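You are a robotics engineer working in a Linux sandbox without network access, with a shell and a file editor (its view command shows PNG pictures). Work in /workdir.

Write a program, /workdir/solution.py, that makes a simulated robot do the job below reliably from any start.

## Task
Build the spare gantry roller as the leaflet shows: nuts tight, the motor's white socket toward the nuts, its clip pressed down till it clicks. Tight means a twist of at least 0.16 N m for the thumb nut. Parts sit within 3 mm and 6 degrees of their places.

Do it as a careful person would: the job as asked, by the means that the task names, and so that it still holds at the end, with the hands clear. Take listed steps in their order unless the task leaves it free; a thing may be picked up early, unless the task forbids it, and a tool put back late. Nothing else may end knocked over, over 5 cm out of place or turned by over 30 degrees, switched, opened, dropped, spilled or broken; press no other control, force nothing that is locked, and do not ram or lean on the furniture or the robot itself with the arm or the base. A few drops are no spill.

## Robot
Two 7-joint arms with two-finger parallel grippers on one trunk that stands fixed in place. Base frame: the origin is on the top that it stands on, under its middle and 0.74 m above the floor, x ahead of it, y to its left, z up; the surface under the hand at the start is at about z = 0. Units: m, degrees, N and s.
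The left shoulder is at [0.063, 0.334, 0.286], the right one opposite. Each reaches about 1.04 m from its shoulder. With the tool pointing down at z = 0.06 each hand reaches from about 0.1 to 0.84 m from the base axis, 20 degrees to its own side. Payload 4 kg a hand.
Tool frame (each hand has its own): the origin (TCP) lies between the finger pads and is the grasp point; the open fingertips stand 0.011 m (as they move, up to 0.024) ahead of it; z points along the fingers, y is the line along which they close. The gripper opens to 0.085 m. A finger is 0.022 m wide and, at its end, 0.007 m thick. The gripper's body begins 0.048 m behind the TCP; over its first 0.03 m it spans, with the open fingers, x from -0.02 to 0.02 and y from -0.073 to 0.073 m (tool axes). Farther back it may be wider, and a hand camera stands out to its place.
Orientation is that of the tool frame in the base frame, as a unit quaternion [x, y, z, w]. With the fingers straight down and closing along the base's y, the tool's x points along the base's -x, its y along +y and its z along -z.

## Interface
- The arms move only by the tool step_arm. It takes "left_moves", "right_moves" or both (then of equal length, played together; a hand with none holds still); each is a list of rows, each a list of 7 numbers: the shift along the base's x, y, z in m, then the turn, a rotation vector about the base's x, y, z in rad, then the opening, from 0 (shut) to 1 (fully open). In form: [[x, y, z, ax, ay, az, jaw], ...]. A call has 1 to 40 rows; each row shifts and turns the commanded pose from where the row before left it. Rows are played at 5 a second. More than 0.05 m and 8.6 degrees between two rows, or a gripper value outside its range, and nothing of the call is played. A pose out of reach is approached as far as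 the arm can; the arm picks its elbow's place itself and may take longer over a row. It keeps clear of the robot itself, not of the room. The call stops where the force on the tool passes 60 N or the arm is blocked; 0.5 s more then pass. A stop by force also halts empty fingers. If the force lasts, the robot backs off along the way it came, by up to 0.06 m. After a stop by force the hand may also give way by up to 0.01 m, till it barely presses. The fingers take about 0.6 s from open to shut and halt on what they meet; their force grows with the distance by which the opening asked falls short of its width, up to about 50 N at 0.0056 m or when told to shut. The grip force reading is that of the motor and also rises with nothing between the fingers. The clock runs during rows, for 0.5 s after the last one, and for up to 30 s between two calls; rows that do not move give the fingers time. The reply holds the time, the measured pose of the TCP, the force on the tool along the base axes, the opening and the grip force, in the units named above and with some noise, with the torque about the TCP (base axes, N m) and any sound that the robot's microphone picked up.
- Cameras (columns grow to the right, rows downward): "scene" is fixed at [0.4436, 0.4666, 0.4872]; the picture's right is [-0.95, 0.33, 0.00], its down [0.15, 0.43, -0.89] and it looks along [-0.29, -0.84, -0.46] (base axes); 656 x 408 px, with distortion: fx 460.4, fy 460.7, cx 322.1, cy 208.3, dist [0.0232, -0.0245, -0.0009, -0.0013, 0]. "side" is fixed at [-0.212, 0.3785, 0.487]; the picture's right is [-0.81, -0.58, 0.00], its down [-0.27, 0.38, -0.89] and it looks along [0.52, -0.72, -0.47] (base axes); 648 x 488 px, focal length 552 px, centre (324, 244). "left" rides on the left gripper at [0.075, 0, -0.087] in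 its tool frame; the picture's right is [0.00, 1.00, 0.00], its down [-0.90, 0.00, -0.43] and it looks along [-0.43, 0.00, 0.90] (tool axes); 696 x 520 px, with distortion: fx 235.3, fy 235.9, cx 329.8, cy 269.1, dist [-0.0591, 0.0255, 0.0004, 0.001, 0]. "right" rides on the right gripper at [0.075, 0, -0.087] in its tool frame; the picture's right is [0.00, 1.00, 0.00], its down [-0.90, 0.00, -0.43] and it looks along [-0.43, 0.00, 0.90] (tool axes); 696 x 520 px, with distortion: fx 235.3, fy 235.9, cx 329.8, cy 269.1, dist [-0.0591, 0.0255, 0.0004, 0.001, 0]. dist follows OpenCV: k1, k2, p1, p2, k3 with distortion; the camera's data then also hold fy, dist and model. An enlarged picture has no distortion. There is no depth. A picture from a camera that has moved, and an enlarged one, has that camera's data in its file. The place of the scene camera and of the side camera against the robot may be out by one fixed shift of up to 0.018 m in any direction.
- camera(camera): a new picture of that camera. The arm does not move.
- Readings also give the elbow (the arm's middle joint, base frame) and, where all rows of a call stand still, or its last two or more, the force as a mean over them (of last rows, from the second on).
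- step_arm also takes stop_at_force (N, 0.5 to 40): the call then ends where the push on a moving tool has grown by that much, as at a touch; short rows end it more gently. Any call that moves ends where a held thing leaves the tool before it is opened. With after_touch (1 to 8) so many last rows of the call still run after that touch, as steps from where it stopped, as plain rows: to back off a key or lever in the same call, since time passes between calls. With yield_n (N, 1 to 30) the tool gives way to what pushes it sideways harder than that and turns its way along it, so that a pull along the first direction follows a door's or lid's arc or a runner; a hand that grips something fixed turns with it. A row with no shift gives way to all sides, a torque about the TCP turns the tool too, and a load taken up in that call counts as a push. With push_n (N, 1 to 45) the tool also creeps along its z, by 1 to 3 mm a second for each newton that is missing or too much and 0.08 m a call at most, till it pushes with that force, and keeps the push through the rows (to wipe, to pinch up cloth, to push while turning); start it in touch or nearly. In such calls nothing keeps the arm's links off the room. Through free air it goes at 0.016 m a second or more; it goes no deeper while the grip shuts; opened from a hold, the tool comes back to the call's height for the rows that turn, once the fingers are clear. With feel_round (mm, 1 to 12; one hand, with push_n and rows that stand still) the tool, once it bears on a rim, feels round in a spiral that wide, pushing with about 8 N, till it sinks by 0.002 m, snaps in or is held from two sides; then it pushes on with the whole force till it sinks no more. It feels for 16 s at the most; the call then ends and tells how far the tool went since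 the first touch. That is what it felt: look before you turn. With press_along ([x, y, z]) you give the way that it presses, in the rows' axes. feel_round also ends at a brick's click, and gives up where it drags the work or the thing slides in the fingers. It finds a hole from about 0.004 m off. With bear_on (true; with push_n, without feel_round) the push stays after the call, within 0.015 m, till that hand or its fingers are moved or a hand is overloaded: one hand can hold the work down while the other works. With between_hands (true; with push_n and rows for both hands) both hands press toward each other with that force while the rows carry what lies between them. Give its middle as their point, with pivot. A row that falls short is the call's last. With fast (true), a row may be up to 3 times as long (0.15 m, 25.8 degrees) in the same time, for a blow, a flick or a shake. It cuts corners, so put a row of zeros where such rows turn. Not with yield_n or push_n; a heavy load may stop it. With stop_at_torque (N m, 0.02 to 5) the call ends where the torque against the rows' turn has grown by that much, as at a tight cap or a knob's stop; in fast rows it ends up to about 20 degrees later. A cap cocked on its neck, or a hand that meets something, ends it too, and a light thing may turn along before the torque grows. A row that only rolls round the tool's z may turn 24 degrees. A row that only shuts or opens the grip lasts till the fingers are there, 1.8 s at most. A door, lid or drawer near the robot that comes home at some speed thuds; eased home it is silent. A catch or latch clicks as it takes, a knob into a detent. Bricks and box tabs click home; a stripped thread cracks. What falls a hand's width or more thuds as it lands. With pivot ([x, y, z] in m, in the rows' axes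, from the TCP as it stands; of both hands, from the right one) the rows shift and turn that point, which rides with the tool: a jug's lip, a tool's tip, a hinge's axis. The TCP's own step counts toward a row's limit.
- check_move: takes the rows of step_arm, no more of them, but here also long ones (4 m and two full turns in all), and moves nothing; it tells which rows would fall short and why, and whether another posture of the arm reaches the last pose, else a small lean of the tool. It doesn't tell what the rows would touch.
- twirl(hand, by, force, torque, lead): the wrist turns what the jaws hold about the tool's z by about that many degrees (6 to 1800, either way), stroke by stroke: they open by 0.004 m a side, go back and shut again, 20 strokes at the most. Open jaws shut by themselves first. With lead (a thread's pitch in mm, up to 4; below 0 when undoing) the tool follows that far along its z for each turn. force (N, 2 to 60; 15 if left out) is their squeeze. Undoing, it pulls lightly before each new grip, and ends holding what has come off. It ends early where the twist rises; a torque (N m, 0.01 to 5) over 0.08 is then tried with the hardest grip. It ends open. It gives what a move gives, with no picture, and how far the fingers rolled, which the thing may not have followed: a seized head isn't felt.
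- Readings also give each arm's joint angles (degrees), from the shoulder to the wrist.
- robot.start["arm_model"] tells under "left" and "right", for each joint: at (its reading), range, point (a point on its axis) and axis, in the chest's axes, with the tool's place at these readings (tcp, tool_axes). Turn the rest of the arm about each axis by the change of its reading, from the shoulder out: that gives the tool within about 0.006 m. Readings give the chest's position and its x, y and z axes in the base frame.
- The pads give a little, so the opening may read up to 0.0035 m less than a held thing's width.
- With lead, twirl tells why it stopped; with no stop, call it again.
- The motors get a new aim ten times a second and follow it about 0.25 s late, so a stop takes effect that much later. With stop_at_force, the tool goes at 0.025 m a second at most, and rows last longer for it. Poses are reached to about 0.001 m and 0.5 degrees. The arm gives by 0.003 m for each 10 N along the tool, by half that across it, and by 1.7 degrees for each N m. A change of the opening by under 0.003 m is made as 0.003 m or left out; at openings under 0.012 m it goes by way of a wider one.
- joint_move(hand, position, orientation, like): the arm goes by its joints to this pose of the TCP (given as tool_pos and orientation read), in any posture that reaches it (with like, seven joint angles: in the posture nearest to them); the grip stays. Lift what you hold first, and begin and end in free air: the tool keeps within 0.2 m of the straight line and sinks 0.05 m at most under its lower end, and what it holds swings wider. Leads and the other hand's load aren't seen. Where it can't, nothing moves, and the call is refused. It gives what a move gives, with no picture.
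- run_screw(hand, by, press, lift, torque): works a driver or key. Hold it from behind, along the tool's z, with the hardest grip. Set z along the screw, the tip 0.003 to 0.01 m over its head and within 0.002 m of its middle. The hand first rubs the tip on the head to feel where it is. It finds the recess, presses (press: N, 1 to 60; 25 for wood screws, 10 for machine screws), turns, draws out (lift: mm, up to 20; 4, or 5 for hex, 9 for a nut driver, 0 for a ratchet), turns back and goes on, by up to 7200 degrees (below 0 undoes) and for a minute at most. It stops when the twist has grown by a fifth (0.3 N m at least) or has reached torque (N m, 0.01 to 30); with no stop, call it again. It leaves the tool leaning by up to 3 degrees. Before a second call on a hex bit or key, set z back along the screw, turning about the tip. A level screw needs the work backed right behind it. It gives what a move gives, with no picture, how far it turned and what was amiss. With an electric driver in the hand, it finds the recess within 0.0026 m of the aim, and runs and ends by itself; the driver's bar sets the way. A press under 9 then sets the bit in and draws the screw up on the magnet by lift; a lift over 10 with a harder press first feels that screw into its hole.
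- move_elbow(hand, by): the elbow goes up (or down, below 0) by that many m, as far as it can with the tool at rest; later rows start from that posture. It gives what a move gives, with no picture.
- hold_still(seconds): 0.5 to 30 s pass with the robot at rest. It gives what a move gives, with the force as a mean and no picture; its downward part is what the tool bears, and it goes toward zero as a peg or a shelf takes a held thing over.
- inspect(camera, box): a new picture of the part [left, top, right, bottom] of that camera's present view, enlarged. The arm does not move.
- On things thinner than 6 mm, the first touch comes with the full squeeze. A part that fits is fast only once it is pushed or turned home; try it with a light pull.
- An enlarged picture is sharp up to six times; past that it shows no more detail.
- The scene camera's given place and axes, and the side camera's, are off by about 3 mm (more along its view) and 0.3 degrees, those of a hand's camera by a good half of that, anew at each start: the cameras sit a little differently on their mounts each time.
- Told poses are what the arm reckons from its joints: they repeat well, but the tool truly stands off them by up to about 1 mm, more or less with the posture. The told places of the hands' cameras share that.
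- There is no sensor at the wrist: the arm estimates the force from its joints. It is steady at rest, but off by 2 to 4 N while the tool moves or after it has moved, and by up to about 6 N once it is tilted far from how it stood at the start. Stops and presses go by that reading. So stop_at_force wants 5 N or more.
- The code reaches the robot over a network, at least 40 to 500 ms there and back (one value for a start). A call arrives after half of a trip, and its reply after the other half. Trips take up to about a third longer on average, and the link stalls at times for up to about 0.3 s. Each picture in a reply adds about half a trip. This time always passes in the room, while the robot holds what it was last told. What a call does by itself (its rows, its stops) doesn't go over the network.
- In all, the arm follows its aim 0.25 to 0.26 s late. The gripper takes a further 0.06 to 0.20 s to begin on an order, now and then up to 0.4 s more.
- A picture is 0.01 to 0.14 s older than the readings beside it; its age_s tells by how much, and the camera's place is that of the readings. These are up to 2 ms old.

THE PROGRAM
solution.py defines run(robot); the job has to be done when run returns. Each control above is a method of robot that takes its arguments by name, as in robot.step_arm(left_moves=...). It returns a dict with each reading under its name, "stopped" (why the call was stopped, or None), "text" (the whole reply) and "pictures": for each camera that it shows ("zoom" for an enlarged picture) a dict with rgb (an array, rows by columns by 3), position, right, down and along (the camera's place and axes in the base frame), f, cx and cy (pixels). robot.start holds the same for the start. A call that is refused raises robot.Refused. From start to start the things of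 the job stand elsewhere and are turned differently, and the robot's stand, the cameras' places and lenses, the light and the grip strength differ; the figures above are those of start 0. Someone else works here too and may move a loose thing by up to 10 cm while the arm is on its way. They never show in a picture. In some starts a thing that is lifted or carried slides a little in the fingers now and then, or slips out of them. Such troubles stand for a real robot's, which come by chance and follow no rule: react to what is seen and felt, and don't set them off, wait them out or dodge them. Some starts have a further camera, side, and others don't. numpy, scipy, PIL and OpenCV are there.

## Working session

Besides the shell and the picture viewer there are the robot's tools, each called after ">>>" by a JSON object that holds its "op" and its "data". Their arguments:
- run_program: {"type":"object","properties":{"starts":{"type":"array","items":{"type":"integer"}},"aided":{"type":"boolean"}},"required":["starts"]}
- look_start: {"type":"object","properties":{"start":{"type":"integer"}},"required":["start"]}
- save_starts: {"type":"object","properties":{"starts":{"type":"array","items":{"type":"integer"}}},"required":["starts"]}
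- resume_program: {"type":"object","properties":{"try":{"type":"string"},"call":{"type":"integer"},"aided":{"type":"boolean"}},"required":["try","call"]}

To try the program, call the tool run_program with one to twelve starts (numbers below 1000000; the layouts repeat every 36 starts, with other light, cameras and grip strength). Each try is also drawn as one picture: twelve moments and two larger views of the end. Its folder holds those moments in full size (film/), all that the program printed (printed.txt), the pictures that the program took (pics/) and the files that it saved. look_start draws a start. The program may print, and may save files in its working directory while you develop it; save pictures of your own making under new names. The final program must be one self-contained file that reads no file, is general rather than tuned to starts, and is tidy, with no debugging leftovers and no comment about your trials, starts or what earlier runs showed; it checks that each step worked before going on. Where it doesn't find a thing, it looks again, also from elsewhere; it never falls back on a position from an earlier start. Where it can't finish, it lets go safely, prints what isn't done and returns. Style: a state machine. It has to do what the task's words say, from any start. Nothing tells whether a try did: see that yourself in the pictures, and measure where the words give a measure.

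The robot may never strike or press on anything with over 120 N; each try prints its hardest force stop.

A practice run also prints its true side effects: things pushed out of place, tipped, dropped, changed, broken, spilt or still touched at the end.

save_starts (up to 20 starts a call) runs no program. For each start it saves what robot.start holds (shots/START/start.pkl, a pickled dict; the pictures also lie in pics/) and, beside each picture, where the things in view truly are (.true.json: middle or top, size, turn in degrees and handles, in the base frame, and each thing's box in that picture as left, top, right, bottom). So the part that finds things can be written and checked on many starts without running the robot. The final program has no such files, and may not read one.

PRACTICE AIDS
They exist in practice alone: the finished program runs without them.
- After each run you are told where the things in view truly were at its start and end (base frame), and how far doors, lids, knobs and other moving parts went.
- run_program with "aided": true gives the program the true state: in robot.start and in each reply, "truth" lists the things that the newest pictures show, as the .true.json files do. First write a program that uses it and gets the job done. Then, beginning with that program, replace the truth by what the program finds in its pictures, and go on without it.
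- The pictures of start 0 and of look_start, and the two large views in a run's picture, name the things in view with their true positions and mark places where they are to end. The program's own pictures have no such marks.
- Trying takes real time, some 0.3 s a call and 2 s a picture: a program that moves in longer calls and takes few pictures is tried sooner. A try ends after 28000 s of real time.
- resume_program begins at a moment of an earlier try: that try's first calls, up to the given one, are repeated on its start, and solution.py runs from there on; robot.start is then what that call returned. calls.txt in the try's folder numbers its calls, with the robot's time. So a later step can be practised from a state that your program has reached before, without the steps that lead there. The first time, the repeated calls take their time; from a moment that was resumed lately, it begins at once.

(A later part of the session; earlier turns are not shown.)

```bash
cd /workdir; dev/sum.sh 026; cat /tmp/mc0.txt | cut -c1-300
```

```text
--- /workdir/runs/026_start19
#27 idler/r/p-30/c19 
#34 t90.0 r82 TROUBLE in pick : the fingers did not get the idler
#34 t90.0 r82 == seek
#38 idler/r/p-15/c20 #51 idler/r/p-15/c18 #63 spacer/r/p-15/c21 
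#69 t163.6 r146 heard: thud STOP:stopped (right hand): t
#69 t163.6 r146 TROUBLE in bring : the right arm was stopped: stopped (right hand): the held thing left the tool; the commanded pose is now the measured one
#70 t165.1 r147 == seek
#91 spacer/r/p-15/c22 #104 spacer/r/p-30/c29 #116 spacer/r/p-45/c26 #128 wheel/r/p-15/c14 #141 wheel/r/p-30/c22 #154 wheel/l/p0/c42 #178 spacer/l/p15/c24 #193 spacer/l/p0/c17 
#205 t463.2 r437 TROUBLE in choose : no way to take a spacer
#205 t463.2 r437 == seek
#216 spacer/l/p45/c38 
#219 t492.9 r469 TROUBLE in approach : the spacer is not where it was
#219 t492.9 r469 == seek
#239 spacer/l/p-45/c38 
#246 t535.4 r513 TROUBLE in bring : the left arm was stopped: stopped (left hand): the held thing left the tool; the commanded pose is now the measured one
#247 t536.8 r514 == seek
#255 spacer/l/p15/c21 
#261 t562.2 r536 TROUBLE in pick : the left arm was stopped: stopped in row 7 (left hand): the held thing left the tool; the commanded pose is now the measured one
#263 t564.9 r537 == seek
#268 spacer/l/p45/c38 (seat [0. 0. 0. 0. 0. 0.] sup0.00 seen0.00) #282 plate/r/p-45/c36 #296 nut/r/p0/c31 ASIDE #307 nut/l/p0/c12 #322 nut/r/p0/c31 ASIDE #339 nut/l/p0/c12 #356 nut/r/p-45/c62 ASIDE (held nut [-3.   0.1  4.4 -1.7 -1.   1.7] sup0.44 col0.98 seen0.96) #374 nut/l/p0/c20 #454 motor/r/p0/c22 (held motor [-0.2  0.2  3.5  0.  -0.  -0. ] sup0.85 col0.93 seen0.89) #469 clip/r/p90/c54 ASIDE #480 clip/r/p45/c31 
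#485 t1099.4 r1642 TROUBLE in pick : the right arm was stopped: stopped in row 8 (right hand): the held thing left the tool; the commanded pose is now the measured one
#486 t1101.1 r1643 == seek
#490 clip/r/p45/c30 
#496 t1121.6 r1657 REFUSED joint_move was refused: it found no way there; nothing moved [0.29204219398695236, -0.28020392079453965, 0.17821217959244826] [-17.  41. -36. 
#497 t1123.2 r1659 REFUSED joint_move was refused: it found no way there; nothing moved [0.29204219398695236, -0.28020392079453965, 0.17821217959244826] [-17.  41. -36. 
#512 t1162.4 r1769 heard: snap
#515 t1165.6 r1780 == finish
 #516 t1167.1 r1781
0 [280.0, -330.0] rng250 rng250 nut/r/p-30/c60/ASIDE/6s rng250 motor/r/p-45/c68/ASIDE/4s [46s]
1 [230.0, -30.0] rng250 nut/r/p-45/c36/ASIDE/10s rng250 nut/r/p-15/c41/ASIDE/4s rng250 [43s]
2 [280.0, 170.0] rng250 rng250 rng250 [26s]
3 [280.0, -30.0] rng250 rng250 nut/l/p15/c29/ASIDE/3s rng250 [18s]
4 [280.0, -30.0] rng250 rng250 nut/l/p15/c30/ASIDE/4s rng250 clip/l/p-65/c56/ASIDE/2s [22s]
5 [280.0, -30.0] rng250 rng250 rng250 [21s]
6 [280.0, -30.0] rng250 rng250 rng250 clip/r/p45/c97/ASIDE/1s [11s]
7 [280.0, -30.0] rng250 rng250 nut/l/p15/c29/ASIDE/3s rng250 motor/l/p105/c54/ASIDE/2s [18s]
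8 [230.0, -30.0] rng250 rng250 
TROUBLE no clear route for the right arm nut [66.1, -488.5, 9.0, -67.0, 0.0]
 nut/r/p-45/c52/ASIDE/15s rng250 clip/r/p-90/c57/ASIDE/1s [39s]
9 [280.0, -30.0] rng250 rng250 rng250 clip/r/p90/c49/ASIDE/1s [28s]
10 [280.0, -130.0] rng250 rng250 rng250 
TROUBLE no clear route for the right arm clip [331.2, -439.8, 9.9, -77.6, 90.0]
 
TROUBLE no clear route for the right arm clip [331.2, -439.8, 9.9, -77.6, 90.0]
 clip/r/p-90/c55/ASIDE/1s [44s]
11 [280.0, -30.0] rng250 rng250 nut/l/p30/c33/ASIDE/5s rng250 clip/r/p-90/c53/ASIDE/1s [23s]
12 [280.0, -30.0] rng250 rng250 nut/l/p-15/c36/ASIDE/6s rng250 motor/l/p90/c46/ASIDE/2s [30s]
13 [280.0, -30.0] rng250 rng250 nut/l/p15/c32/ASIDE/5s rng250 clip/r/p90/c51/ASIDE/1s [19s]
14 [230.0, 20.0] rng250 rng250 rng250 motor/r/p90/c141/ASIDE/2s motor/r/p90/c135/ASIDE/2s motor/r/p90/c135/ASIDE/2s motor/r/p90/c135/ASIDE/2s motor/r/p90/c135/ASIDE/2s motor/r/p90/c135/ASIDE/2s motor/r/p90/c135/ASIDE/2s motor/r/p90/c135/ASIDE/2s motor/r/p90/c135/ASIDE/2s motor/r/p90/c135/ASIDE/2s mo
15 [280.0, -30.0] rng250 rng250 rng250 clip/l/p-115/c62/ASIDE/2s [20s]
16 [280.0, -330.0] rng250 rng250 nut/r/p0/c54/ASIDE/7s rng250 clip/r/p90/c46/ASIDE/1s [49s]
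17 [280.0, 170.0] rng250 rng250 rng250 clip/l/p-90/c48/ASIDE/1s [54s]
18 [280.0, 170.0] rng250 rng250 nut/l/p-15/c38/ASIDE/2s rng250 [23s]
19 [230.0, -280.0] nut/r/p0/c29/ASIDE/12s rng250 nut/r/p0/c31/ASIDE/7s rng250 nut/l/p30/c44/ASIDE/5s rng175 clip/r/p-90/c53/ASIDE/1s [43s]
20 [230.0, -30.0] rng250 nut/r/p-30/c35/ASIDE/9s rng250 
TROUBLE no clear route for the right arm nut [37.0, -412.0, 9.0, 26.4, 0.0]
 nut/r/p-45/c58/ASIDE/12s rng250 clip/r/p-90/c48/ASIDE/1s [58s]
21 [280.0, -30.0] rng250 rng250 nut/r/p-45/c43/ASIDE/5s rng250 [17s]
22 [280.0, -30.0] rng250 rng250 nut/r/p-30/c32/ASIDE/4s rng250 clip/r/p-90/c48/ASIDE/1s [16s]
23 [280.0, -30.0] rng250 rng250 rng250 clip/l/p-115/c64/ASIDE/2s [23s]
24 [230.0, 120.0] rng250 rng250 nut/l/p-15/c39/ASIDE/3s rng250 clip/l/p-90/c55/ASIDE/1s [25s]
25 [280.0, -230.0] plate/r/p-30/c41/ASIDE/2s rng250 rng250 nut/r/p0/c46/ASIDE/2s rng250 clip/r/p-90/c49/ASIDE/1s [29s]
26 [280.0, -30.0] rng250 rng250 rng250 
NOWAY motor [184.0, -369.0, 21.0, -85.8, 90.0]
 clip/r/p-90/c48/ASIDE/2s [15s]
27 [280.0, -80.0] rng250 rng250 rng250 clip/l/p-90/c47/ASIDE/1s [13s]
28 [280.0, -230.0] rng250 rng250 nut/r/p-15/c50/ASIDE/4s rng250 clip/r/p-90/c48/ASIDE/1s [41s]
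29 [280.0, -30.0] rng250 rng250 nut/l/p-15/c37/ASIDE/6s rng250 clip/r/p-115/c61/ASIDE/1s [22s]
30 [280.0, 170.0] rng250 rng250 rng250 clip/l/p-45/c46/1s [15s]
31 [280.0, -330.0] rng250 rng250 nut/r/p-15/c52/ASIDE/4s rng250 [37s]
32 [280.0, -230.0] rng250 nut/l/p-15/c45/ASIDE/9s rng250 nut/l/p-30/c39/ASIDE/4s rng250 [37s]
33 [230.0, 70.0] rng250 rng250 rng250 motor/r/p-90/c144/ASIDE/2s motor/r/p-90/c135/ASIDE/2s motor/r/p-90/c135/ASIDE/2s motor/r/p-90/c135/ASIDE/2s motor/r/p-90/c135/ASIDE/2s motor/r/p-90/c135/ASIDE/2s motor/r/p-90/c135/ASIDE/2s motor/r/p-90/c135/ASIDE/2s motor/r/p-90/c135/ASIDE/2s motor/r/p-90/c135/A
34 [280.0, -30.0] nut/r/p-15/c32/ASIDE/14s rng250 nut/r/p-45/c38/ASIDE/12s rng250 nut/r/p-45/c50/ASIDE/6s rng250 clip/r/p-90/c48/ASIDE/1s [48s]
35 [280.0, -330.0] plate/r/p30/c52/ASIDE/2s rng250 rng250 nut/r/p0/c34/ASIDE/2s rng250 clip/r/p90/c47/ASIDE/1s [27s]
```

View /workdir/runs/026_start19/film.png

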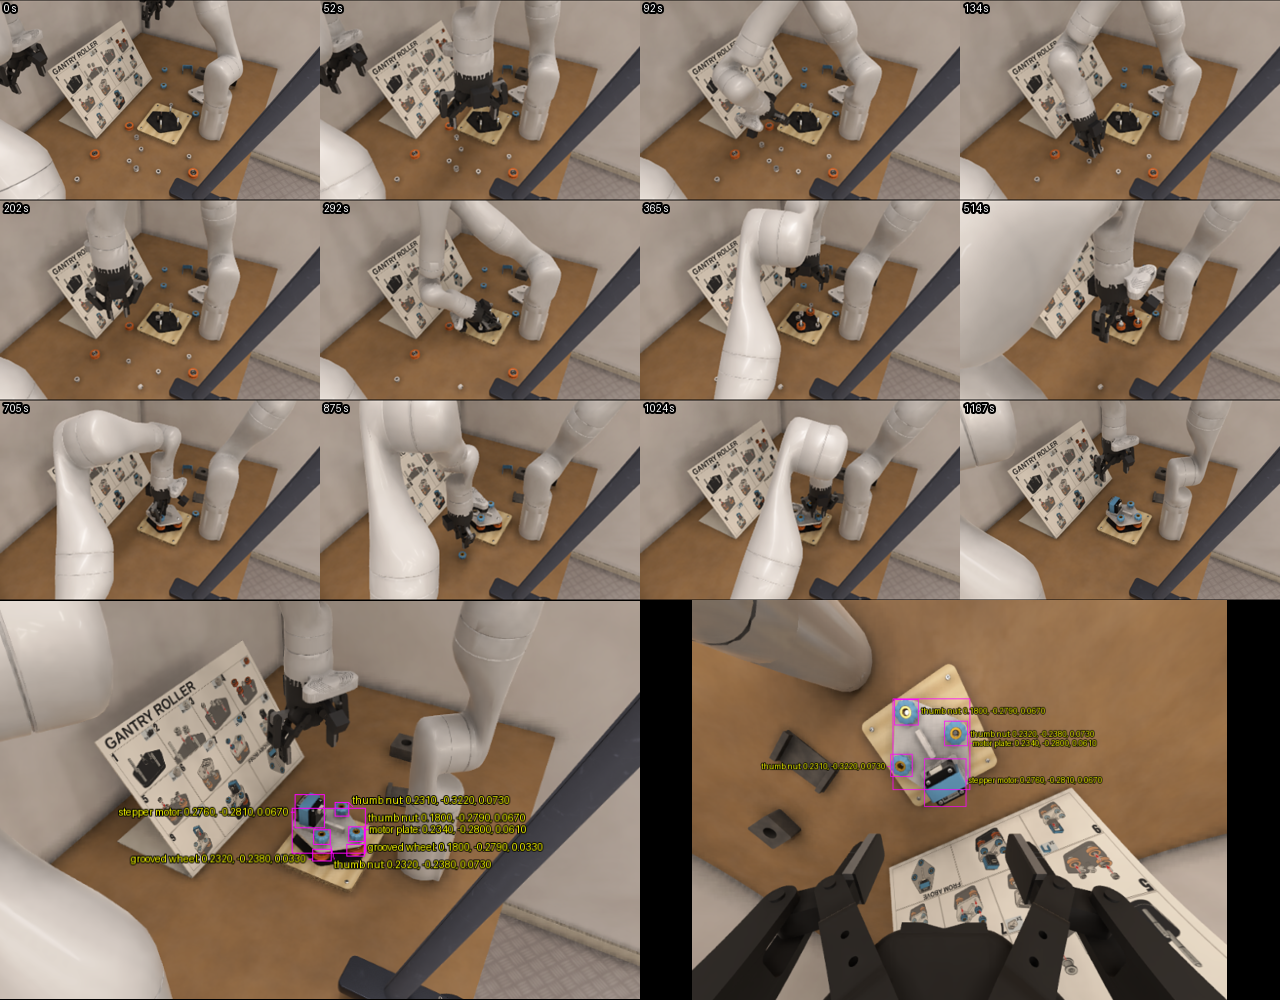

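```bash
cd /workdir; f=runs/026_start19/log.txt; p(){ awk -v a="#$1 " -v b="#$2 " 'index($0,a)==1{s=1} s{print substr($0,1,230)} index($0,b)==1{exit}' $f | grep -v "^==" | sed 's/ cpu[0-9.]* / /; s/ r[0-9]* / /'; echo ...; }; p 27 38; p 63 91 | grep -v inspect; p 204 268 | grep -v inspect
```

```text
#27 t63.1 inspect right
parts wheel 348,-198,6/0 0.70; nut 338,-480,9/0 0.74; nut 141,-379,9/0 0.63; motor 64,-624,28/0 0.80; idler 227,-47,5/0 0.70; spacer 256,-386,4/0 0.72; wheel 48,-120,7/0 0.85; spacer 155,-73,4/0 0.74; spacer 87,-177,4/0 0.67; whee
plan idler [297.1, -166.6, 5.2, -0.5, 0.3] right pitch -30 cost 19.2 pick 0.1 place 3.9 [ 52.  34.  -2. 114.  21.  60.  20.] [ -8.  25.   2. 130. -22.  53. -17.] 
#28 t75.4 step_arm right  2rows d[0. 0. 0.] jaw30.0 -> [ 230.3 -600.3  350.1] F[-1.5, -0.8, -1.7] gap30.5 gf0 q[-52   1   6  98   0  81 -32]
#29 t81.0 joint_move right  -> [ 297.5 -160.8  101.4] F[-1.1, -0.1, -1.7] gap30.5 gf0 q[ 51  34  -3 113  22  60  19] off2
#30 t81.0 inspect right
locate idler [296.6, -166.1, 6.4, -0.5, 0.2] [-0.5  0.6  1.3  0.1  0.2 -0. ] sup0.92 col1.00 seen1.00
#31 t85.3 step_arm right {'stop_at_force': 8} 17rows d[ -0.4   0.5 -73.7] jaw30.0 -> [ 297.2 -160.6   27.7] F[-0.2, 1.2, -0.6] gap30.5 gf0 q[ 52  44  -2 115  25  49  15]
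#32 t86.5 step_arm right  2rows d[0. 0. 0.] jaw0.0 -> [ 297.2 -160.7   27.7] F[-0.4, 1.2, -0.4] gap0.0 gf32 q[ 52  44  -2 115  25  49  15]
#33 t87.9 step_arm right  2rows d[0. 0. 0.] jaw30.0 -> [ 297.2 -160.7   27.7] F[-0.4, 1.2, -0.4] gap30.0 gf0 q[ 52  44  -2 115  25  49  15]
#34 t90.0 step_arm right  7rows d[ 0.2 -0.2 90. ] jaw30.0 -> [ 297.4 -160.3  117.9] F[-0.5, -0.7, -1.3] gap30.0 gf0 q[ 51  32  -3 113  21  62  21]
TROUBLE in pick : the fingers did not get the idler
#35 t92.0 step_arm right  2rows d[0. 0. 0.] jaw85.3 -> [ 297.3 -160.5  117.9] F[-1.4, 0.1, -1.2] gap85.3 gf0 q[ 51  32  -3 113  21  62  21]
#36 t94.7 joint_move right  -> [ 229.8 -201.   250.5] F[-0.3, -0.9, -1.2] gap85.3 gf0 q[ 40  -9   2 126   0  63   7] off2
#37 t94.7 camera right
#38 t94.7 inspect right
...
on_seat idler True [ 1.1 -0.3  0.5  0.   0.1 -0.6] [0.89 1.   0.88]
plan spacer [253.9, -126.8, 4.4, 0.6, 0.1] right pitch -15 cost 21.3 pick 0.1 place 12.6 [ 38.  23.   5. 126. -20.  43. -31.] [ -6.  20. -32. 135.   6.  42. -31.] 
#64 t154.0 joint_move right  -> [ 254.6 -126.8  102.2] F[-0.4, 0.0, -1.6] gap29.7 gf0 q[ 38  24   5 126 -20  43 -31] off0
locate spacer [253.4, -126.2, 5.4, 0.6, 0.1] [-0.5  0.6  1.  -0.1 -0.1  0. ] sup0.90 col0.89 seen1.00
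#66 t158.2 step_arm right {'stop_at_force': 8} 17rows d[ -0.6   0.6 -74. ] jaw30.0 -> [ 254.3 -126.4   27.9] F[-0.4, -0.1, -0.9] gap29.7 gf0 q[ 34  35   1 129 -25  28 -24]
#67 t159.7 step_arm right  2rows d[0. 0. 0.] jaw0.0 -> [ 254.4 -126.4   28. ] F[-0.2, -0.2, -0.6] gap15.9 gf45 q[ 34  35   1 129 -25  28 -24]
#68 t161.7 step_arm right  7rows d[-0.2  0.1 90. ] jaw0.0 -> [ 254.1 -126.6  117.8] F[-0.2, 0.4, -2.0] gap15.9 gf45 q[ 38  21   6 125 -18  46 -33]
#69 t163.6 joint_move right  -> [ 241.6 -186.4  113.3] F[0.4, 0.7, -2.2] gap0.0 gf36 q[ 17  20 -12 130  -7  44 -32] off23 | heard: thud STOP:stopped (right hand): the held thing left the tool; the commanded pose is now
TROUBLE in bring : the right arm was stopped: stopped (right hand): the held thing left the tool; the commanded pose is now the measured one
#70 t165.1 step_arm right  2rows d[0. 0. 0.] jaw28.0 -> [ 241.5 -186.2  113.3] F[0.4, 0.6, -2.1] gap28.1 gf0 q[ 17  20 -12 130  -7  44 -32] T[-0.1, 0.06, -0.03]
#71 t167.3 step_arm right  2rows d[0. 0. 0.] jaw85.3 -> [ 241.5 -186.2  113.2] F[0.4, 0.8, -2.0] gap85.3 gf0 q[ 17  20 -12 130  -7  44 -32]
#72 t170.6 joint_move right  -> [ 229.8 -199.9  250. ] F[-0.9, -1.0, -1.8] gap85.3 gf0 q[ 34  -9  -2 126  -1  63 -81] off3
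#73 t170.6 camera right
#75 t177.2 joint_move right  -> [ 230.3 -200.1  249.9] F[-1.2, -0.1, -1.3] gap85.3 gf0 q[  -9  -11  -37  125   -8   64 -159] off0
#76 t177.2 camera right
#79 t182.2 joint_move right  -> [ 230.  -100.3  329.8] F[-0.1, -0.6, -1.5] gap85.3 gf0 q[ -21   -4  -67  104   -4   78 -136] off1
#80 t182.2 camera right
#83 t187.2 joint_move right  -> [ 229.7 -300.2  329.8] F[-1.1, -0.6, -1.0] gap85.3 gf0 q[ -55  -27  -34  116  -15   87 -155] off1
#84 t187.2 camera right
#87 t194.6 joint_move right  -> [229.8  -0.2 330.4] F[-0.8, -0.3, -1.1] gap85.3 gf0 q[  26   13  -46   92   10   79 -118] off2
#88 t194.6 camera right
...
#204 t463.2 step_arm left  6rows d[ 0.   0.  67.5] jaw28.0 -> [ 229.9 -322.2  130.9] F[1.7, 0.4, -0.9] gap27.5 gf0 q[75 61 -2 39  2 81 43] T[-0.17, 0.33, 0.05]
on_seat spacer True [ 0.1 -0.2  0.4 -0.1  0.1 -0.1] [0.89 0.93 0.73]
TROUBLE in choose : no way to take a spacer
#206 t471.8 step_arm left  2rows d[0. 0. 0.] jaw85.3 -> [ 230.  -322.5  131.2] F[1.8, -0.2, -0.2] gap85.3 gf0 q[75 61 -2 39  2 81 43]
#207 t475.6 joint_move left  -> [330.9  99.6 249.8] F[1.5, -1.9, 1.6] gap85.3 gf0 q[ 37  10  -4 106   1  63  94] off4
#208 t475.6 camera left
#210 t478.7 joint_move left  -> [230.2  99.6 249.7] F[1.3, 0.7, 0.6] gap85.3 gf0 q[ 44   1 -10 116   1  62  81] off10
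#211 t478.7 camera left
#213 t482.3 joint_move left  -> [330.7  99.3 330.1] F[1.4, -0.8, 0.4] gap85.3 gf0 q[37  7 -4 95  0 78 94] off4
#214 t482.3 camera left
parts nut 338,-480,9/0 0.74; nut 141,-379,9/0 0.63; motor 64,-624,28/0 0.80; clip 280,-623,11/90 0.77; nut 390,-594,9/0 0.77; plate 153,-503,22/0 0.87; spacer 236,-329,21/89 0.40; spacer 179,3,7/90 0.54
plan spacer [179.9, 3.7, 7.3, -27.0, 90.2] left pitch 45 cost 37.7 pick 0.1 place 5.4 [ 53.  51.   0.  86. -18.  85. -17.] [ 57.  56.   1.  74. -52.  65. 123.] 
#217 t486.4 step_arm left  2rows d[0. 0. 0.] jaw28.0 -> [330.4  99.2 329.9] F[1.4, -0.7, 0.5] gap28.4 gf0 q[37  7 -4 95  0 78 94] T[-0.01, 0.37, 0.05]
#218 t492.9 joint_move left  -> [191.3  -2.1 100. ] F[1.0, -0.9, 1.6] gap28.4 gf0 q[ 52  51   0  86 -18  85 -17] off1
locate spacer [180.9, 3.6, 7.6, -26.9, 90.2] [ 1.  -0.   0.3  0.   0.   0.6] sup0.79 col0.28 seen1.00
TROUBLE in approach : the spacer is not where it was
#220 t495.4 step_arm left  2rows d[0. 0. 0.] jaw85.3 -> [191.4  -1.9 100.7] F[0.5, -1.3, 1.0] gap85.3 gf0 q[ 52  51   0  86 -18  86 -17]
#221 t498.1 joint_move left  -> [129.7   0.2 250.6] F[1.8, 0.0, 2.0] gap85.3 gf0 q[ 76   8  -2 109   0  63  12] off2
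#222 t498.1 camera left
#224 t501.3 joint_move left  -> [230.6  -0.1 249.6] F[1.1, 2.2, 1.6] gap85.3 gf0 q[ 62  12  -1 104   0  64  27] off1
#225 t501.3 camera left
#228 t506.9 joint_move left  -> [230.3   0.3 330. ] F[0.6, 0.4, 0.2] gap85.3 gf0 q[63  8  0 93  0 78 73] off0
#229 t506.9 camera left
#234 t514.2 joint_move left  -> [130.2  -0.5 330.1] F[0.2, 1.1, 2.4] gap85.3 gf0 q[ 75   4  -4  98   0  78 102] off4
#235 t514.2 camera left
parts nut 338,-480,9/0 0.74; nut 141,-379,9/0 0.63; motor 64,-624,28/0 0.80; clip 280,-623,11/90 0.77; nut 390,-594,9/0 0.77; plate 153,-503,22/0 0.87; spacer 236,-329,21/89 0.40; spacer 243,178,6/90 0.40; spacer 180,3,8/90 0.53
plan spacer [180.1, 3.2, 8.0, -25.4, 90.2] left pitch -45 cost 37.9 pick 0.5 place 5.4 [ 44.  52. -15.  86. -10.  83. 154.] [  70.   40.   -3.  117. -150.   23.  -14.] 
#240 t520.2 step_arm left  2rows d[0. 0. 0.] jaw28.0 -> [130.2   0.4 330.1] F[0.6, 0.5, 2.1] gap28.1 gf0 q[ 75   4  -4  98   0  78 102] T[0.15, 0.18, 0.13]
#241 t523.6 joint_move left  -> [191.8  -2.9 101.3] F[0.9, -0.2, 2.2] gap28.1 gf0 q[ 43  53 -17  86  -8  83 152] off2
locate spacer [180.4, 3.4, 8.2, 146.0, 90.0] [ 0.3  0.2  0.2 -0.1 -0.2  0.2] sup0.76 col1.00 seen1.00
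#243 t527.8 step_arm left {'stop_at_force': 8} 17rows d[  0.3   0.3 -74.8] jaw28.0 -> [191.2  -2.1  25.7] F[0.6, 0.0, 2.2] gap28.1 gf0 q[ 43  61 -17  86  -6  75 154] T[-0.01, -0.41, 0.22]
#244 t529.2 step_arm left  2rows d[0. 0. 0.] jaw0.0 -> [191.2  -2.1  25.8] F[0.6, -0.1, 2.3] gap14.9 gf45 q[ 43  61 -17  86  -6  75 154]
#245 t531.5 step_arm left  8rows d[-0.3  0.1 90. ] jaw0.0 -> [191.5  -2.1 115.8] F[0.9, -0.7, 0.9] gap14.9 gf45 q[ 42  51 -18  85  -8  84 151]
#246 t535.4 joint_move left  -> [144.6 -64.  127.4] F[1.3, -0.1, 0.7] gap0.0 gf35 q[ 49  45 -13  91 -21  73 131] off110 STOP:stopped (left hand): the held thing left the tool; the commanded pose is now the measured one
TROUBLE in bring : the left arm was stopped: stopped (left hand): the held thing left the tool; the commanded pose is now the measured one
#247 t536.8 step_arm left  2rows d[0. 0. 0.] jaw28.0 -> [144.9 -63.9 127.2] F[1.4, -0.3, 0.6] gap28.1 gf0 q[ 49  45 -13  91 -21  73 131] T[0.09, -0.26, 0.13]
#248 t539.3 step_arm left  2rows d[0. 0. 0.] jaw85.3 -> [144.8 -63.9 127.1] F[1.4, -0.3, 0.6] gap85.3 gf0 q[ 49  45 -13  91 -21  73 131]
#249 t541.8 joint_move left  -> [129.8   0.2 250. ] F[2.1, 0.8, 0.8] gap85.3 gf0 q[ 76   8  -2 109   0  63 102] off2
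#250 t541.8 camera left
#252 t545.8 joint_move left  -> [ 231.  -100.5  249.5] F[0.7, 0.0, 1.7] gap85.3 gf0 q[68 24  1 87  0 70 67] off1
#253 t545.8 camera left
parts nut 338,-480,9/0 0.74; nut 141,-379,9/0 0.63; motor 64,-624,28/0 0.80; clip 280,-623,11/90 0.77; nut 390,-594,9/0 0.77; plate 153,-503,22/0 0.87; spacer 236,-329,21/89 0.40; spacer 243,178,6/90 0.40; spacer 369,-7,4/0 0.71
plan spacer [369.8, -7.8, 4.4, -0.1, 0.1] left pitch 15 cost 20.9 pick 0.1 place 13.5 [ 42.  32.   6. 109. -29.  37.  91.] [ 74.  45.   1.  78. -16.  48.  56.] 
#256 t552.3 step_arm left  2rows d[0. 0. 0.] jaw28.0 -> [ 230.7 -100.4  249.6] F[0.7, 0.0, 1.8] gap27.5 gf0 q[68 24  1 87  0 69 67] T[0.12, 0.15, 0.06]
#257 t554.7 joint_move left  -> [370.2  -6.7 102. ] F[0.0, 0.0, 3.0] gap27.5 gf0 q[ 43  32   8 109 -31  38  92] off2
locate spacer [369.5, -8.3, 4.9, -0.1, 0.3] [-0.3 -0.5  0.5 -0.2  0.1 -0. ] sup0.81 col1.00 seen1.00
#259 t559.0 step_arm left {'stop_at_force': 8} 17rows d[ -0.3  -0.4 -74.5] jaw28.0 -> [369.6  -7.1  27.5] F[1.2, -0.2, 1.6] gap27.5 gf0 q[ 39  41   1 112 -35  26  99] T[0.25, 0.42, 0.17]
#260 t560.4 step_arm left  2rows d[0. 0. 0.] jaw0.0 -> [369.6  -7.1  27.6] F[1.2, -0.2, 1.7] gap14.9 gf45 q[ 39  41   1 112 -35  26  99]
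#261 t562.2 step_arm left  8rows d[ 0.1  0.2 90. ] jaw0.0 -> [370.2  -6.1  89.2] F[1.9, -0.6, 1.0] gap0.0 gf36 q[ 43  33   7 110 -32  36  94] T[-0.01, 0.29, -0.01] STOP:stopped in row 7 (left hand): the held thing left
TROUBLE in pick : the left arm was stopped: stopped in row 7 (left hand): the held thing left the tool; the commanded pose is now the measured one
#262 t563.5 step_arm left  3rows d[ 0.   0.  33.5] jaw0.0 -> [370.   -5.8 122.9] F[0.9, 0.1, 1.2] gap0.0 gf36 q[ 44  29   9 108 -29  41  90]
#263 t564.9 step_arm left  2rows d[0. 0. 0.] jaw28.0 -> [370.1  -5.9 122.7] F[1.0, 0.1, 1.4] gap28.1 gf0 q[ 44  30   9 108 -29  41  90] T[-0.04, 0.11, 0.0]
#264 t567.2 step_arm left  2rows d[0. 0. 0.] jaw85.3 -> [370.1  -5.9 122.6] F[1.0, 0.1, 1.4] gap85.3 gf0 q[ 44  30   9 108 -29  41  90]
#265 t569.5 joint_move left  -> [431.   -0.3 249.8] F[0.5, -0.8, 1.7] gap85.3 gf0 q[42 28  1 80  0 72 94] off1
#266 t569.5 camera left
...
```

```bash
cd /workdir; cat src/f_bench.py; grep -n "^parts" runs/026_start19/log.txt | cut -c1-900 | sed -n 2,3p
```

```text
# ---------------------------------------------------------------- finding things on the bench

STOCK = {PLATE: 1, MOTOR: 1, CLIP: 1, WHEEL: 3, NUT: 3, IDLER: 2, SPACER: 6}
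ROUND = (WHEEL, NUT, IDLER, SPACER)
WORK_AREA = np.array([(-0.34, -0.6), (0.38, 0.54)])     # in the jig's frame
ON_SIDE = turn("y", -90)
ON_HEAD = turn("x", 180)
RESTS = {
    PLATE: [shift(z=8.2 * MM)],
    MOTOR: [shift(z=28 * MM), shift(z=21 * MM) @ ON_SIDE @ turn("z", 180)],
    CLIP: [shift(z=9.9 * MM) @ ON_SIDE],
    WHEEL: [shift(z=7 * MM)],
    NUT: [shift(z=9 * MM)],
    IDLER: [shift(z=6 * MM)],
    SPACER: [shift(z=5 * MM)],
}
FALLEN = {
    PLATE: [],
    MOTOR: [shift(z=21 * MM) @ ON_SIDE @ turn("z", roll) for roll in (90, -90)] + [shift(z=48 * MM) @ ON_HEAD],
    CLIP: [np.eye(4)],
    WHEEL: [shift(z=17 * MM) @ ON_SIDE],
    NUT: [shift(z=13.6 * MM) @ ON_SIDE, shift(z=9 * MM) @ ON_HEAD],
    IDLER: [shift(z=9 * MM) @ ON_SIDE],
    SPACER: [shift(z=8 * MM) @ ON_SIDE],
}


def grid(low, high, spacing):
    xs, ys = (np.arange(a, b, spacing) for a, b in zip(low, high))
    return np.stack(np.broadcast_arrays(xs[:, None], ys[None, :], 0.0), -1)


def sees(view, points, blockers=()):
    result = view.inside(view.project(points)) & ((points - view.eye) @ view.pose[:3, 2] > 0)
    result[result] = ~hidden(points[result], view.eye, [*view.blockers, *blockers])
    return result


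def overlooks(view, points, blockers=()):
    """Which points the view sees steeply enough for parts to be recognised there."""
    return (norm((points - view.eye)[:, :2]) < 0.8 * view.eye[2]) & sees(view, points, blockers)


def bench_shows(view, points, blockers=()):
    """For each point: whether the view sees it, and whether bare bench shows behind it."""
    seen = sees(view, points, blockers)
    return seen, seen & (view.colours_at(view.project(points), 1)[..., TABLE] > 0.5)


def learn_bench(view, jig):
    """Takes the bench's tint from the stretch on either side of the jig."""
    cells = carry(jig, grid((-0.25, -0.5), (0.15, 0.5), 0.01)).reshape(-1, 3)
    cells = cells[sees(view, cells, JIG.placed(jig)[:1])]
    if len(cells) > 200:
        view.bench = np.median(tints(sample(view.tone(1)[0], view.project(cells)) ** 2), axis=0)


def find_jig(views):
    poses = [shift(0.35) @ turn("z", yaw) for yaw in range(-30, 31, 6)]
    fits = [fit([view], JIG, pose, leeway(10, 0.1, 0.1, 5), (8, 5, 3, 2))
            for _, pose in search(views, JIG, poses, (0.3, 0.7), 4 * MM, count=2) for view in views]
    best = max(fits, key=lambda found: found.score)
    return best.pose if best.score > 0.45 else None


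def find_leaflet(views, jig):
    """The leaflet's solid; if it does not show, one that covers all the space beyond the jig."""
    poses = [jig @ shift(0.22) @ turn("z", yaw) for yaw in range(-16, 17, 2)]
    score, pose = search(views, LEAFLET, poses, (0.12, 0.2), 4 * MM)[0]
    if score * len(views) < 0.6:
        return box(140, 460, -320, 320, 0, 290).moved(jig)
    return LEAFLET.placed(fit(views, LEAFLET, pose, leeway(4, 0.1, 0.1, 2), (6, 4, 3)).pose)[0]


def find_walls(views, jig):
    """Walls stand where the bench is seen to end, beyond the jig and to its right."""
    cells = grid((-0.3, -1.0), (0.9, 0.6), 0.006)
    bare = np.any([bench_shows(view, carry(jig, cells))[1] for view in views], axis=0)
    pieces, _ = ndimage.label(ndimage.binary_opening(bare, iterations=3))
    bench = cells[(pieces > 0) & (np.bincount(pieces.ravel())[pieces] > 250)] / MM
    far, right = bench[:, 0].max(initial=300), bench[:, 1].min(initial=-300)
    return [box(far, far + 500, -2000, 2000, 0, 2000).moved(jig), box(-1500, 1500, right - 500, right, 0, 2000).moved(jig)]


def map_clutter(views, room):
    """Points that fill whatever stands on the bench besides the known things."""
    cells = carry(room.jig, grid(*(WORK_AREA + [(0, 0), (0, 0.1)]), 0.004))
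    small = room.small_things()
    known = room.tall_things() + small

    def carve(points):
        seen, bare = np.any([bench_shows(view, points, known) for view in views], axis=0)
        return seen, ~bare

    def before_known_thing(view, points):
        behind = view.eye + (points - view.eye) * view.eye[2] / (view.eye[2] - points[:, 2:])
        return sees(view, points, known) & hidden(behind, view.eye, small, 2 * MM)

    seen, covered = carve(cells + (0, 0, 0.002))
    loose = distance_to(known + room.walls, cells.reshape(-1, 3) + (0, 0, 0.002), 0.01).reshape(seen.shape) > 0.003
    loose &= cells[..., 0] > -0.03
    footprint = ndimage.binary_opening(seen & covered & loose, np.ones((2, 2)))
    footprint = ndimage.binary_dilation(footprint, iterations=4, mask=covered & loose)
    column, points = cells[footprint], []
    for height in np.arange(0.002, 0.06, 0.005):
        column = column[carve(column + (0, 0, height))[1]]
        if height > 0.015:
            column = column[~np.any([before_known_thing(view, column + (0, 0, height)) for view in views], axis=0)]
        if not len(column):
            break
        points.append(column + (0, 0, height))
    return cKDTree(np.vstack(points)) if points else None


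def thinned(clutter, view):
    """The clutter without the points through which the view shows bare bench."""
    points = [] if clutter is None else clutter.data[~bench_shows(view, clutter.data)[1]]
    return cKDTree(points) if len(points) else None


def is_upright(pose):
    return abs(pose[2, 2]) > 0.8


def headings(shape, pose, step):
    """The turns about the vertical, so many degrees apart, that make a part look different."""
    if shape in ROUND and is_upright(pose):
        return np.arange(0, 36 if shape is NUT else 1, step)
    return np.arange(0, 360 if shape in (PLATE, MOTOR, CLIP, NUT) else 180, step)


def best_of(fits):
    return max(fits, key=lambda found: found.score)


def loose_fit(view, shape, pose, blockers, lifts, leans):
    """The best fit from starts at other heights along the line of sight, and at other leans."""
    sight = (pose[:3, 3] - view.eye) / (pose[2, 3] - view.eye[2])
    starts = [nudged(pose, np.r_[lift * MM * sight, lean * DEG, 0]) for lift in lifts for lean in leans]
    reaches = np.array([2, 1.3, 0.8, 0.5]) * shape.pitch
    best = best_of(fit([view], shape, start, leeway(8, 8, 8, 8), reaches, blockers) for start in starts)
    return fit([view], shape, best.pose, leeway(5, 5, 5, 5), (1.5, 1, 0.7), blockers)


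def pin_down(view, shape, guess, reach, blockers=()):
    """The best fit of a part that lies within reach of the guess, about as the guess has it."""
    grain = max(shape.pitch * MM / 3, view.pixel_size(guess[:3, 3]))
    if shape in ROUND and is_upright(guess):
        yaws = headings(shape, guess, 6)
    else:
        quarters = (0, 90, 180, 270) if shape is MOTOR and is_upright(guess) else (0,)
        yaws = [quarter + yaw for quarter in quarters for yaw in (-6, -3, 0, 3, 6)]
    poses = [nudged(guess, np.array([0, 0, 0, 0, 0, yaw * DEG])) for yaw in yaws]
    pose = search([view], shape, poses, reach, grain, blockers)[0][1]
    if shape is PLATE:
        return loose_fit(view, shape, pose, blockers, (0, 11), np.vstack([(0, 0), circle(10, count=5)]))
    return fit([view], shape, pose, leeway(3, 1.5, 0.6, 6), np.array([2, 1.2, 0.7]) * grain / MM, blockers)


def recognise(view, shapes, room, fallen=False, level=0.0):
    """The parts of these shapes that the view shows lying loose: on the bench, or at a level on the jig."""
    cells = carry(room.jig, grid((-0.09, -0.09), (0.1, 0.1), 0.02) if level else grid(*WORK_AREA, 0.02)).reshape(-1, 3)
    cells = cells[sees(view, cells + (0, 0, level))] + (0, 0, level)
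    if not len(cells):
        return []
    middle, reach = (cells.min(0) + cells.max(0)) / 2, np.ptp(cells[:, :2], axis=0) / 2 + 0.01
    blockers = [solid for part in room.parts if part.seated or part.shape not in shapes for solid in part.solids()]
    barred = room.tall_things() + room.walls + JIG.placed(room.jig) + blockers
    parts = []
    for shape in shapes:
        for rest in RESTS[shape] + FALLEN[shape] * fallen:
            poses = [shift(*middle) @ turn("z", yaw) @ rest for yaw in headings(shape, rest, 12)]
            grain = (1 if shape in ROUND else 2) * MM
            for score, pose in search([view], shape, poses, reach, grain, blockers, STOCK[shape] + 2):
                if score > 0.3 and distance_to(barred, pose[None, :3, 3], 0.01)[0] > 0:
                    found = pin_down(view, shape, pose, 4 * grain, blockers)
                    part = Part(shape, found.pose, found.score)
                    part.score -= 0.15 * sum(ghost.shape is shape and overlap(ghost, part) for ghost in room.ghosts)
                    if part.score > 0.4:
                        parts = merged(parts, part)
        if shape not in (IDLER, SPACER):
            blockers = blockers + [solid for part in parts if part.shape is shape for solid in part.solids()]
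    return parts


def overlap(part, other):
    middles = [np.mean([solid.middle for solid in each.solids()], axis=0) for each in (part, other)]
    reach = max(min(solid.radius for solid in each.shape.solids[:1]) for each in (part, other))
    return norm((middles[0] - middles[1])[:2]) < min(0.9 * reach, 0.03)


def merged(parts, new):
    """The list with the new sighting added, unless a better one stands in the same place."""
    rivals = [part for part in parts if overlap(part, new)]
    if any(part.seated or part.score >= new.score for part in rivals):
        return parts
    return [part for part in parts if part not in rivals] + [new]
52:parts wheel 348,-198,6/0 0.70; nut 338,-480,9/0 0.74; nut 141,-379,9/0 0.63; motor 64,-624,28/0 0.80; spacer 256,-386,4/0 0.72; wheel 48,-120,7/0 0.85; spacer 155,-73,4/0 0.74; spacer 87,-177,4/0 0.67; wheel 388,-30,5/0 0.78; spacer 379,75,4/0 0.77; spacer 265,-63,4/0 0.74; spacer 253,-126,4/0 0.75; clip 280,-623,11/90 0.77; nut 390,-594,9/0 0.77; plate 153,-503,22/0 0.87; idler 326,-110,6/0 0.82; idler 227,-49,5/0 0.80
143:parts wheel 348,-198,6/0 0.70; nut 338,-480,9/0 0.74; nut 141,-379,9/0 0.63; motor 64,-624,28/0 0.80; wheel 48,-120,7/0 0.85; spacer 155,-73,4/0 0.74; spacer 87,-177,4/0 0.67; wheel 388,-30,5/0 0.78; spacer 379,75,4/0 0.77; spacer 265,-63,4/0 0.74; clip 280,-623,11/90 0.77; nut 390,-594,9/0 0.77; plate 153,-503,22/0 0.87; spacer 236,-329,21/89 0.40; spacer 256,-387,4/0 0.75; spacer 179,3,7/90 0.44; spacer 268,190,7/89 0.51
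```

```bash
cd /workdir; cat dev/replay.py | head -30; python dev/replay.py 026 219 242 215; sed -n 1,125p src/c_vision.py
```

```text
from lib import *
import json, os
SH={s.name:s for s in (JIG,BOARD,BASE,LEAFLET,*STOCK)}
class Run:
    def __init__(s,name):
        s.dir=sorted(glob.glob(f'/workdir/runs/{name}*'))[0]; s.d=pickle.load(open(s.dir+'/dump.pkl','rb')); s.start=int(s.dir.split('start')[-1].split('_')[0])
        files=[f for f in sorted(glob.glob(s.dir+'/pics/*.png'),key=lambda f:int(os.path.basename(f).split('_')[0])) if not os.path.basename(f).startswith('000')]
        s.files=dict(zip(sorted(s.d['views']),files[-len(s.d['views']):]))
    def view(s,n):
        m=s.d['views'][n]; f=s.files[n]; p=json.load(open(f[:-4]+'.json')); p['rgb']=cv2.imread(f)[...,::-1].copy()
        v=View(p,m['bench'],[x.moved(m['tool']) for x in gripper(round(m['gap']/MM))[0]]+[Solid(c) for c in m['blockers']]); v.meta=m; v.number=n
        if 'mount' in m: v.pose=v.pose@m['mount']; m['camera']=CAMERA@m['mount']
        else: v.pose=m['pose']
        return v
    def room(s,n=None):
        r=Room(); r.jig=s.d['jig']; r.furniture=[Solid(c) for c in s.d['furniture']]; r.walls=[Solid(c) for c in s.d['walls']]
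        r.clutter=None if s.d['clutter'] is None else cKDTree(s.d['clutter'])
        r.parts=[Part(SH[a],b,c,d) for a,b,c,d in s.d['parts']] if n is None else [Part(SH[a],b,1,d) for a,b,d in s.d['views'][n]['parts']]
        return r
    def last_fit(s,n): 
        f=[f for f in s.d['fits'] if n in f[0]]; return f[-1] if f else None
    def show(s,ns,out='view/a.png',cols=4,w=490):
        ims=[]
        for n in ns:
            f=s.last_fit(n); ims.append(over(s.view(n),[(SH[f[1]],f[3])] if f else []))
        sheet(ims,out,cols,w=w,labels=list(ns))
if __name__=='__main__':
    r=Run(sys.argv[1]); ns=[int(a) for a in sys.argv[2:]] or sorted(r.files); r.show(ns,cols=min(len(ns),3 if len(ns)<10 else 5),w=660 if len(ns)<10 else 396)


# ---------------------------------------------------------------- seeing

def sample(image, pixels):
    """The image at an array of (column, row) places, which count from the picture's corner."""
    flat = (pixels.reshape(-1, 2) - 0.5).astype(np.float32)
    padded = np.pad(flat, ((0, -len(flat) % 512), (0, 0))).reshape(-1, 512, 2)
    values = cv2.remap(image, padded, None, cv2.INTER_LINEAR, borderMode=cv2.BORDER_REPLICATE)
    return values.reshape(-1, *image.shape[2:])[:len(flat)].reshape(*pixels.shape[:-1], *image.shape[2:])


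def tints(rgb):
    """Warmth, greenness and brightness, all as logarithms."""
    red, green, blue = np.moveaxis(np.log(np.asarray(rgb, np.float32) + 6), -1, 0)
    return np.stack([red - blue, 2 * green - red - blue, (red + green + blue) / 3], -1)


def bench_tint(rgb):
    """The commonest brown of a picture that shows much of the bench."""
    values = tints(cv2.GaussianBlur(rgb, (0, 0), 1.5)[::3, ::3]).reshape(-1, 3)
    brown = values[(values[:, 0] > 0.33) & (values[:, 0] < 1.0) & (values[:, 2] > 3.6)]
    return np.median(brown if len(brown) > 100 else values, axis=0)


def likeness(tint):
    """How well each tint, taken relative to the bench's, matches each of the named colours."""
    def over(value, limit, width):
        return np.clip(0.5 + (value - limit) / width, 0, 1)

    warm, green, level = np.moveaxis(tint, -1, 0)
    neutral = over(warm, -0.88, 0.15) * over(-warm, 0.28, 0.15)
    return np.stack([
        neutral * over(level, -0.45, 0.4),
        over(-warm, 0.82, 0.2) * over(level, -1.1, 0.4),
        over(warm, 0.25, 0.2),
        np.maximum(over(-level, 0.8, 0.4), neutral * over(-level, -0.1, 0.4)),
        over(warm, -0.4, 0.15) * over(-warm, 0.05, 0.1) * over(level, 0.1, 0.3),
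        over(-abs(warm), -0.21, 0.1) * over(-abs(green), -0.17, 0.1) * over(level, -1.3, 0.4),
    ], -1).astype(np.float32)


class View:
    """One picture, with its camera and with the solids that may hide things from it."""

    def __init__(self, picture, bench=None, blockers=()):
        self.rgb = picture["rgb"]
        axes = np.array([picture[name] for name in ("right", "down", "along")]).T
        self.pose = frame(Rotation.from_matrix(axes).as_matrix(), picture["position"])
        self.focal = np.array([picture["f"], picture.get("fy", picture["f"])])
        self.centre = np.array([picture["cx"], picture["cy"]])
        self.lens = np.array(picture.get("dist", np.zeros(5)), float)
        self.size = np.array(self.rgb.shape[1::-1])
        self.bench = bench_tint(self.rgb) if bench is None else bench
        self.blockers = list(blockers)
        self._tones = {}

    @property
    def eye(self):
        return self.pose[:3, 3]

    def project(self, points):
        local = (points - self.eye) @ self.pose[:3, :3]
        flat = local[..., :2] / np.maximum(local[..., 2:], 1e-4)
        if self.lens.any():
            k1, k2, p1, p2, k3 = self.lens
            square = np.minimum((flat ** 2).sum(-1, keepdims=True), 4)
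            radial = 1 + square * (k1 + square * (k2 + square * k3))
            skew = 2 * np.clip(flat @ (p2, p1), -0.1, 0.1)[..., None]
            flat = flat * (radial + skew) + square * (p2, p1)
        return flat * self.focal + self.centre

    def inside(self, pixels, margin=2):
        return ((pixels > margin) & (pixels < self.size - margin)).all(-1)

    def pixel_size(self, point):
        return max((point - self.eye) @ self.pose[:3, 2], 0.02) / self.focal[0]

    def tone(self, blur):
        """The picture's square root, blurred by about so many pixels, and its slope noise."""
        level = int(np.clip(round(2 * np.log2(blur)), -1, 8))
        if level not in self._tones:
            image = cv2.GaussianBlur(np.sqrt(self.rgb.astype(np.float32)), (0, 0), 2 ** (level / 2))
            noise = np.median(norm(image[::4, 2::4] - image[::4, :-2:4])) / 2
            self._tones[level] = image, noise + 0.02 / 2 ** (level / 2)
        return self._tones[level]

    def colours_at(self, pixels, blur):
        return likeness(tints(sample(self.tone(blur)[0], pixels) ** 2) - self.bench)

    def match(self, points, tangents, reach):
        """Looks across each edge sample for the picture's edge: place, normal and trust."""
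        pixels = self.project(points)
        along = unit(self.project(points + 1e-4 * tangents) - pixels)
        across = along[:, ::-1] * (1, -1)
        reach = max(reach / self.pixel_size(points.mean(0)), 1.2)
        stride = max(0.5, reach / 6)
        image, noise = self.tone(1.5 * stride)
        offsets = np.arange(-11, 12) * stride
        lanes = np.array([-2, 0, 2]) * stride
        strips = sample(image, pixels[:, None, None] + offsets[:, None] * across[:, None, None]
                        + lanes[:, None, None] * along[:, None, None])
        profile = strips.mean(1)
        slope = norm(profile[:, 2:] - profile[:, :-2]) / (2 * stride)
        askew = norm(strips[:, 2] - strips[:, 0])[:, 2:-2] / (4 * stride)
        before, peak, after = slope[:, :-2], slope[:, 1:-1], slope[:, 2:]
        trust = peak ** 2 / (peak ** 2 + 6 * askew ** 2 + (3 * noise) ** 2) * (peak >= before) * (peak > after)
        merit = trust * peak ** 0.4 * np.exp(-0.5 * (offsets[2:-2] / reach) ** 2)
        best = np.arange(len(points)), merit.argmax(1)
        bend = np.minimum(before[best] - 2 * peak[best] + after[best], -1e-9)
        offset = offsets[2:-2][best[1]] + stride * np.clip((before[best] - after[best]) / (2 * bend), -0.5, 0.5)
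        return pixels + offset[:, None] * across, across, trust[best]

    def chart(self, xs, ys, height, blockers):
        """The picture laid flat on a level plane, as layers of edge direction and of colour."""
        grain = xs[1] - xs[0]
        points = np.stack(np.broadcast_arrays(xs[:, None], ys[None, :], height), -1)
        pixels = self.project(points)
        seen = self.inside(pixels)
        if not seen.any():
            return None
        blur = 0.55 * grain / self.pixel_size(points[seen].mean(0))
        image = sample(self.tone(blur)[0], pixels)
        seen[seen] = ~hidden(points[seen], self.eye, blockers)
        slope_x, slope_y = np.gradient(image, axis=(0, 1))
```

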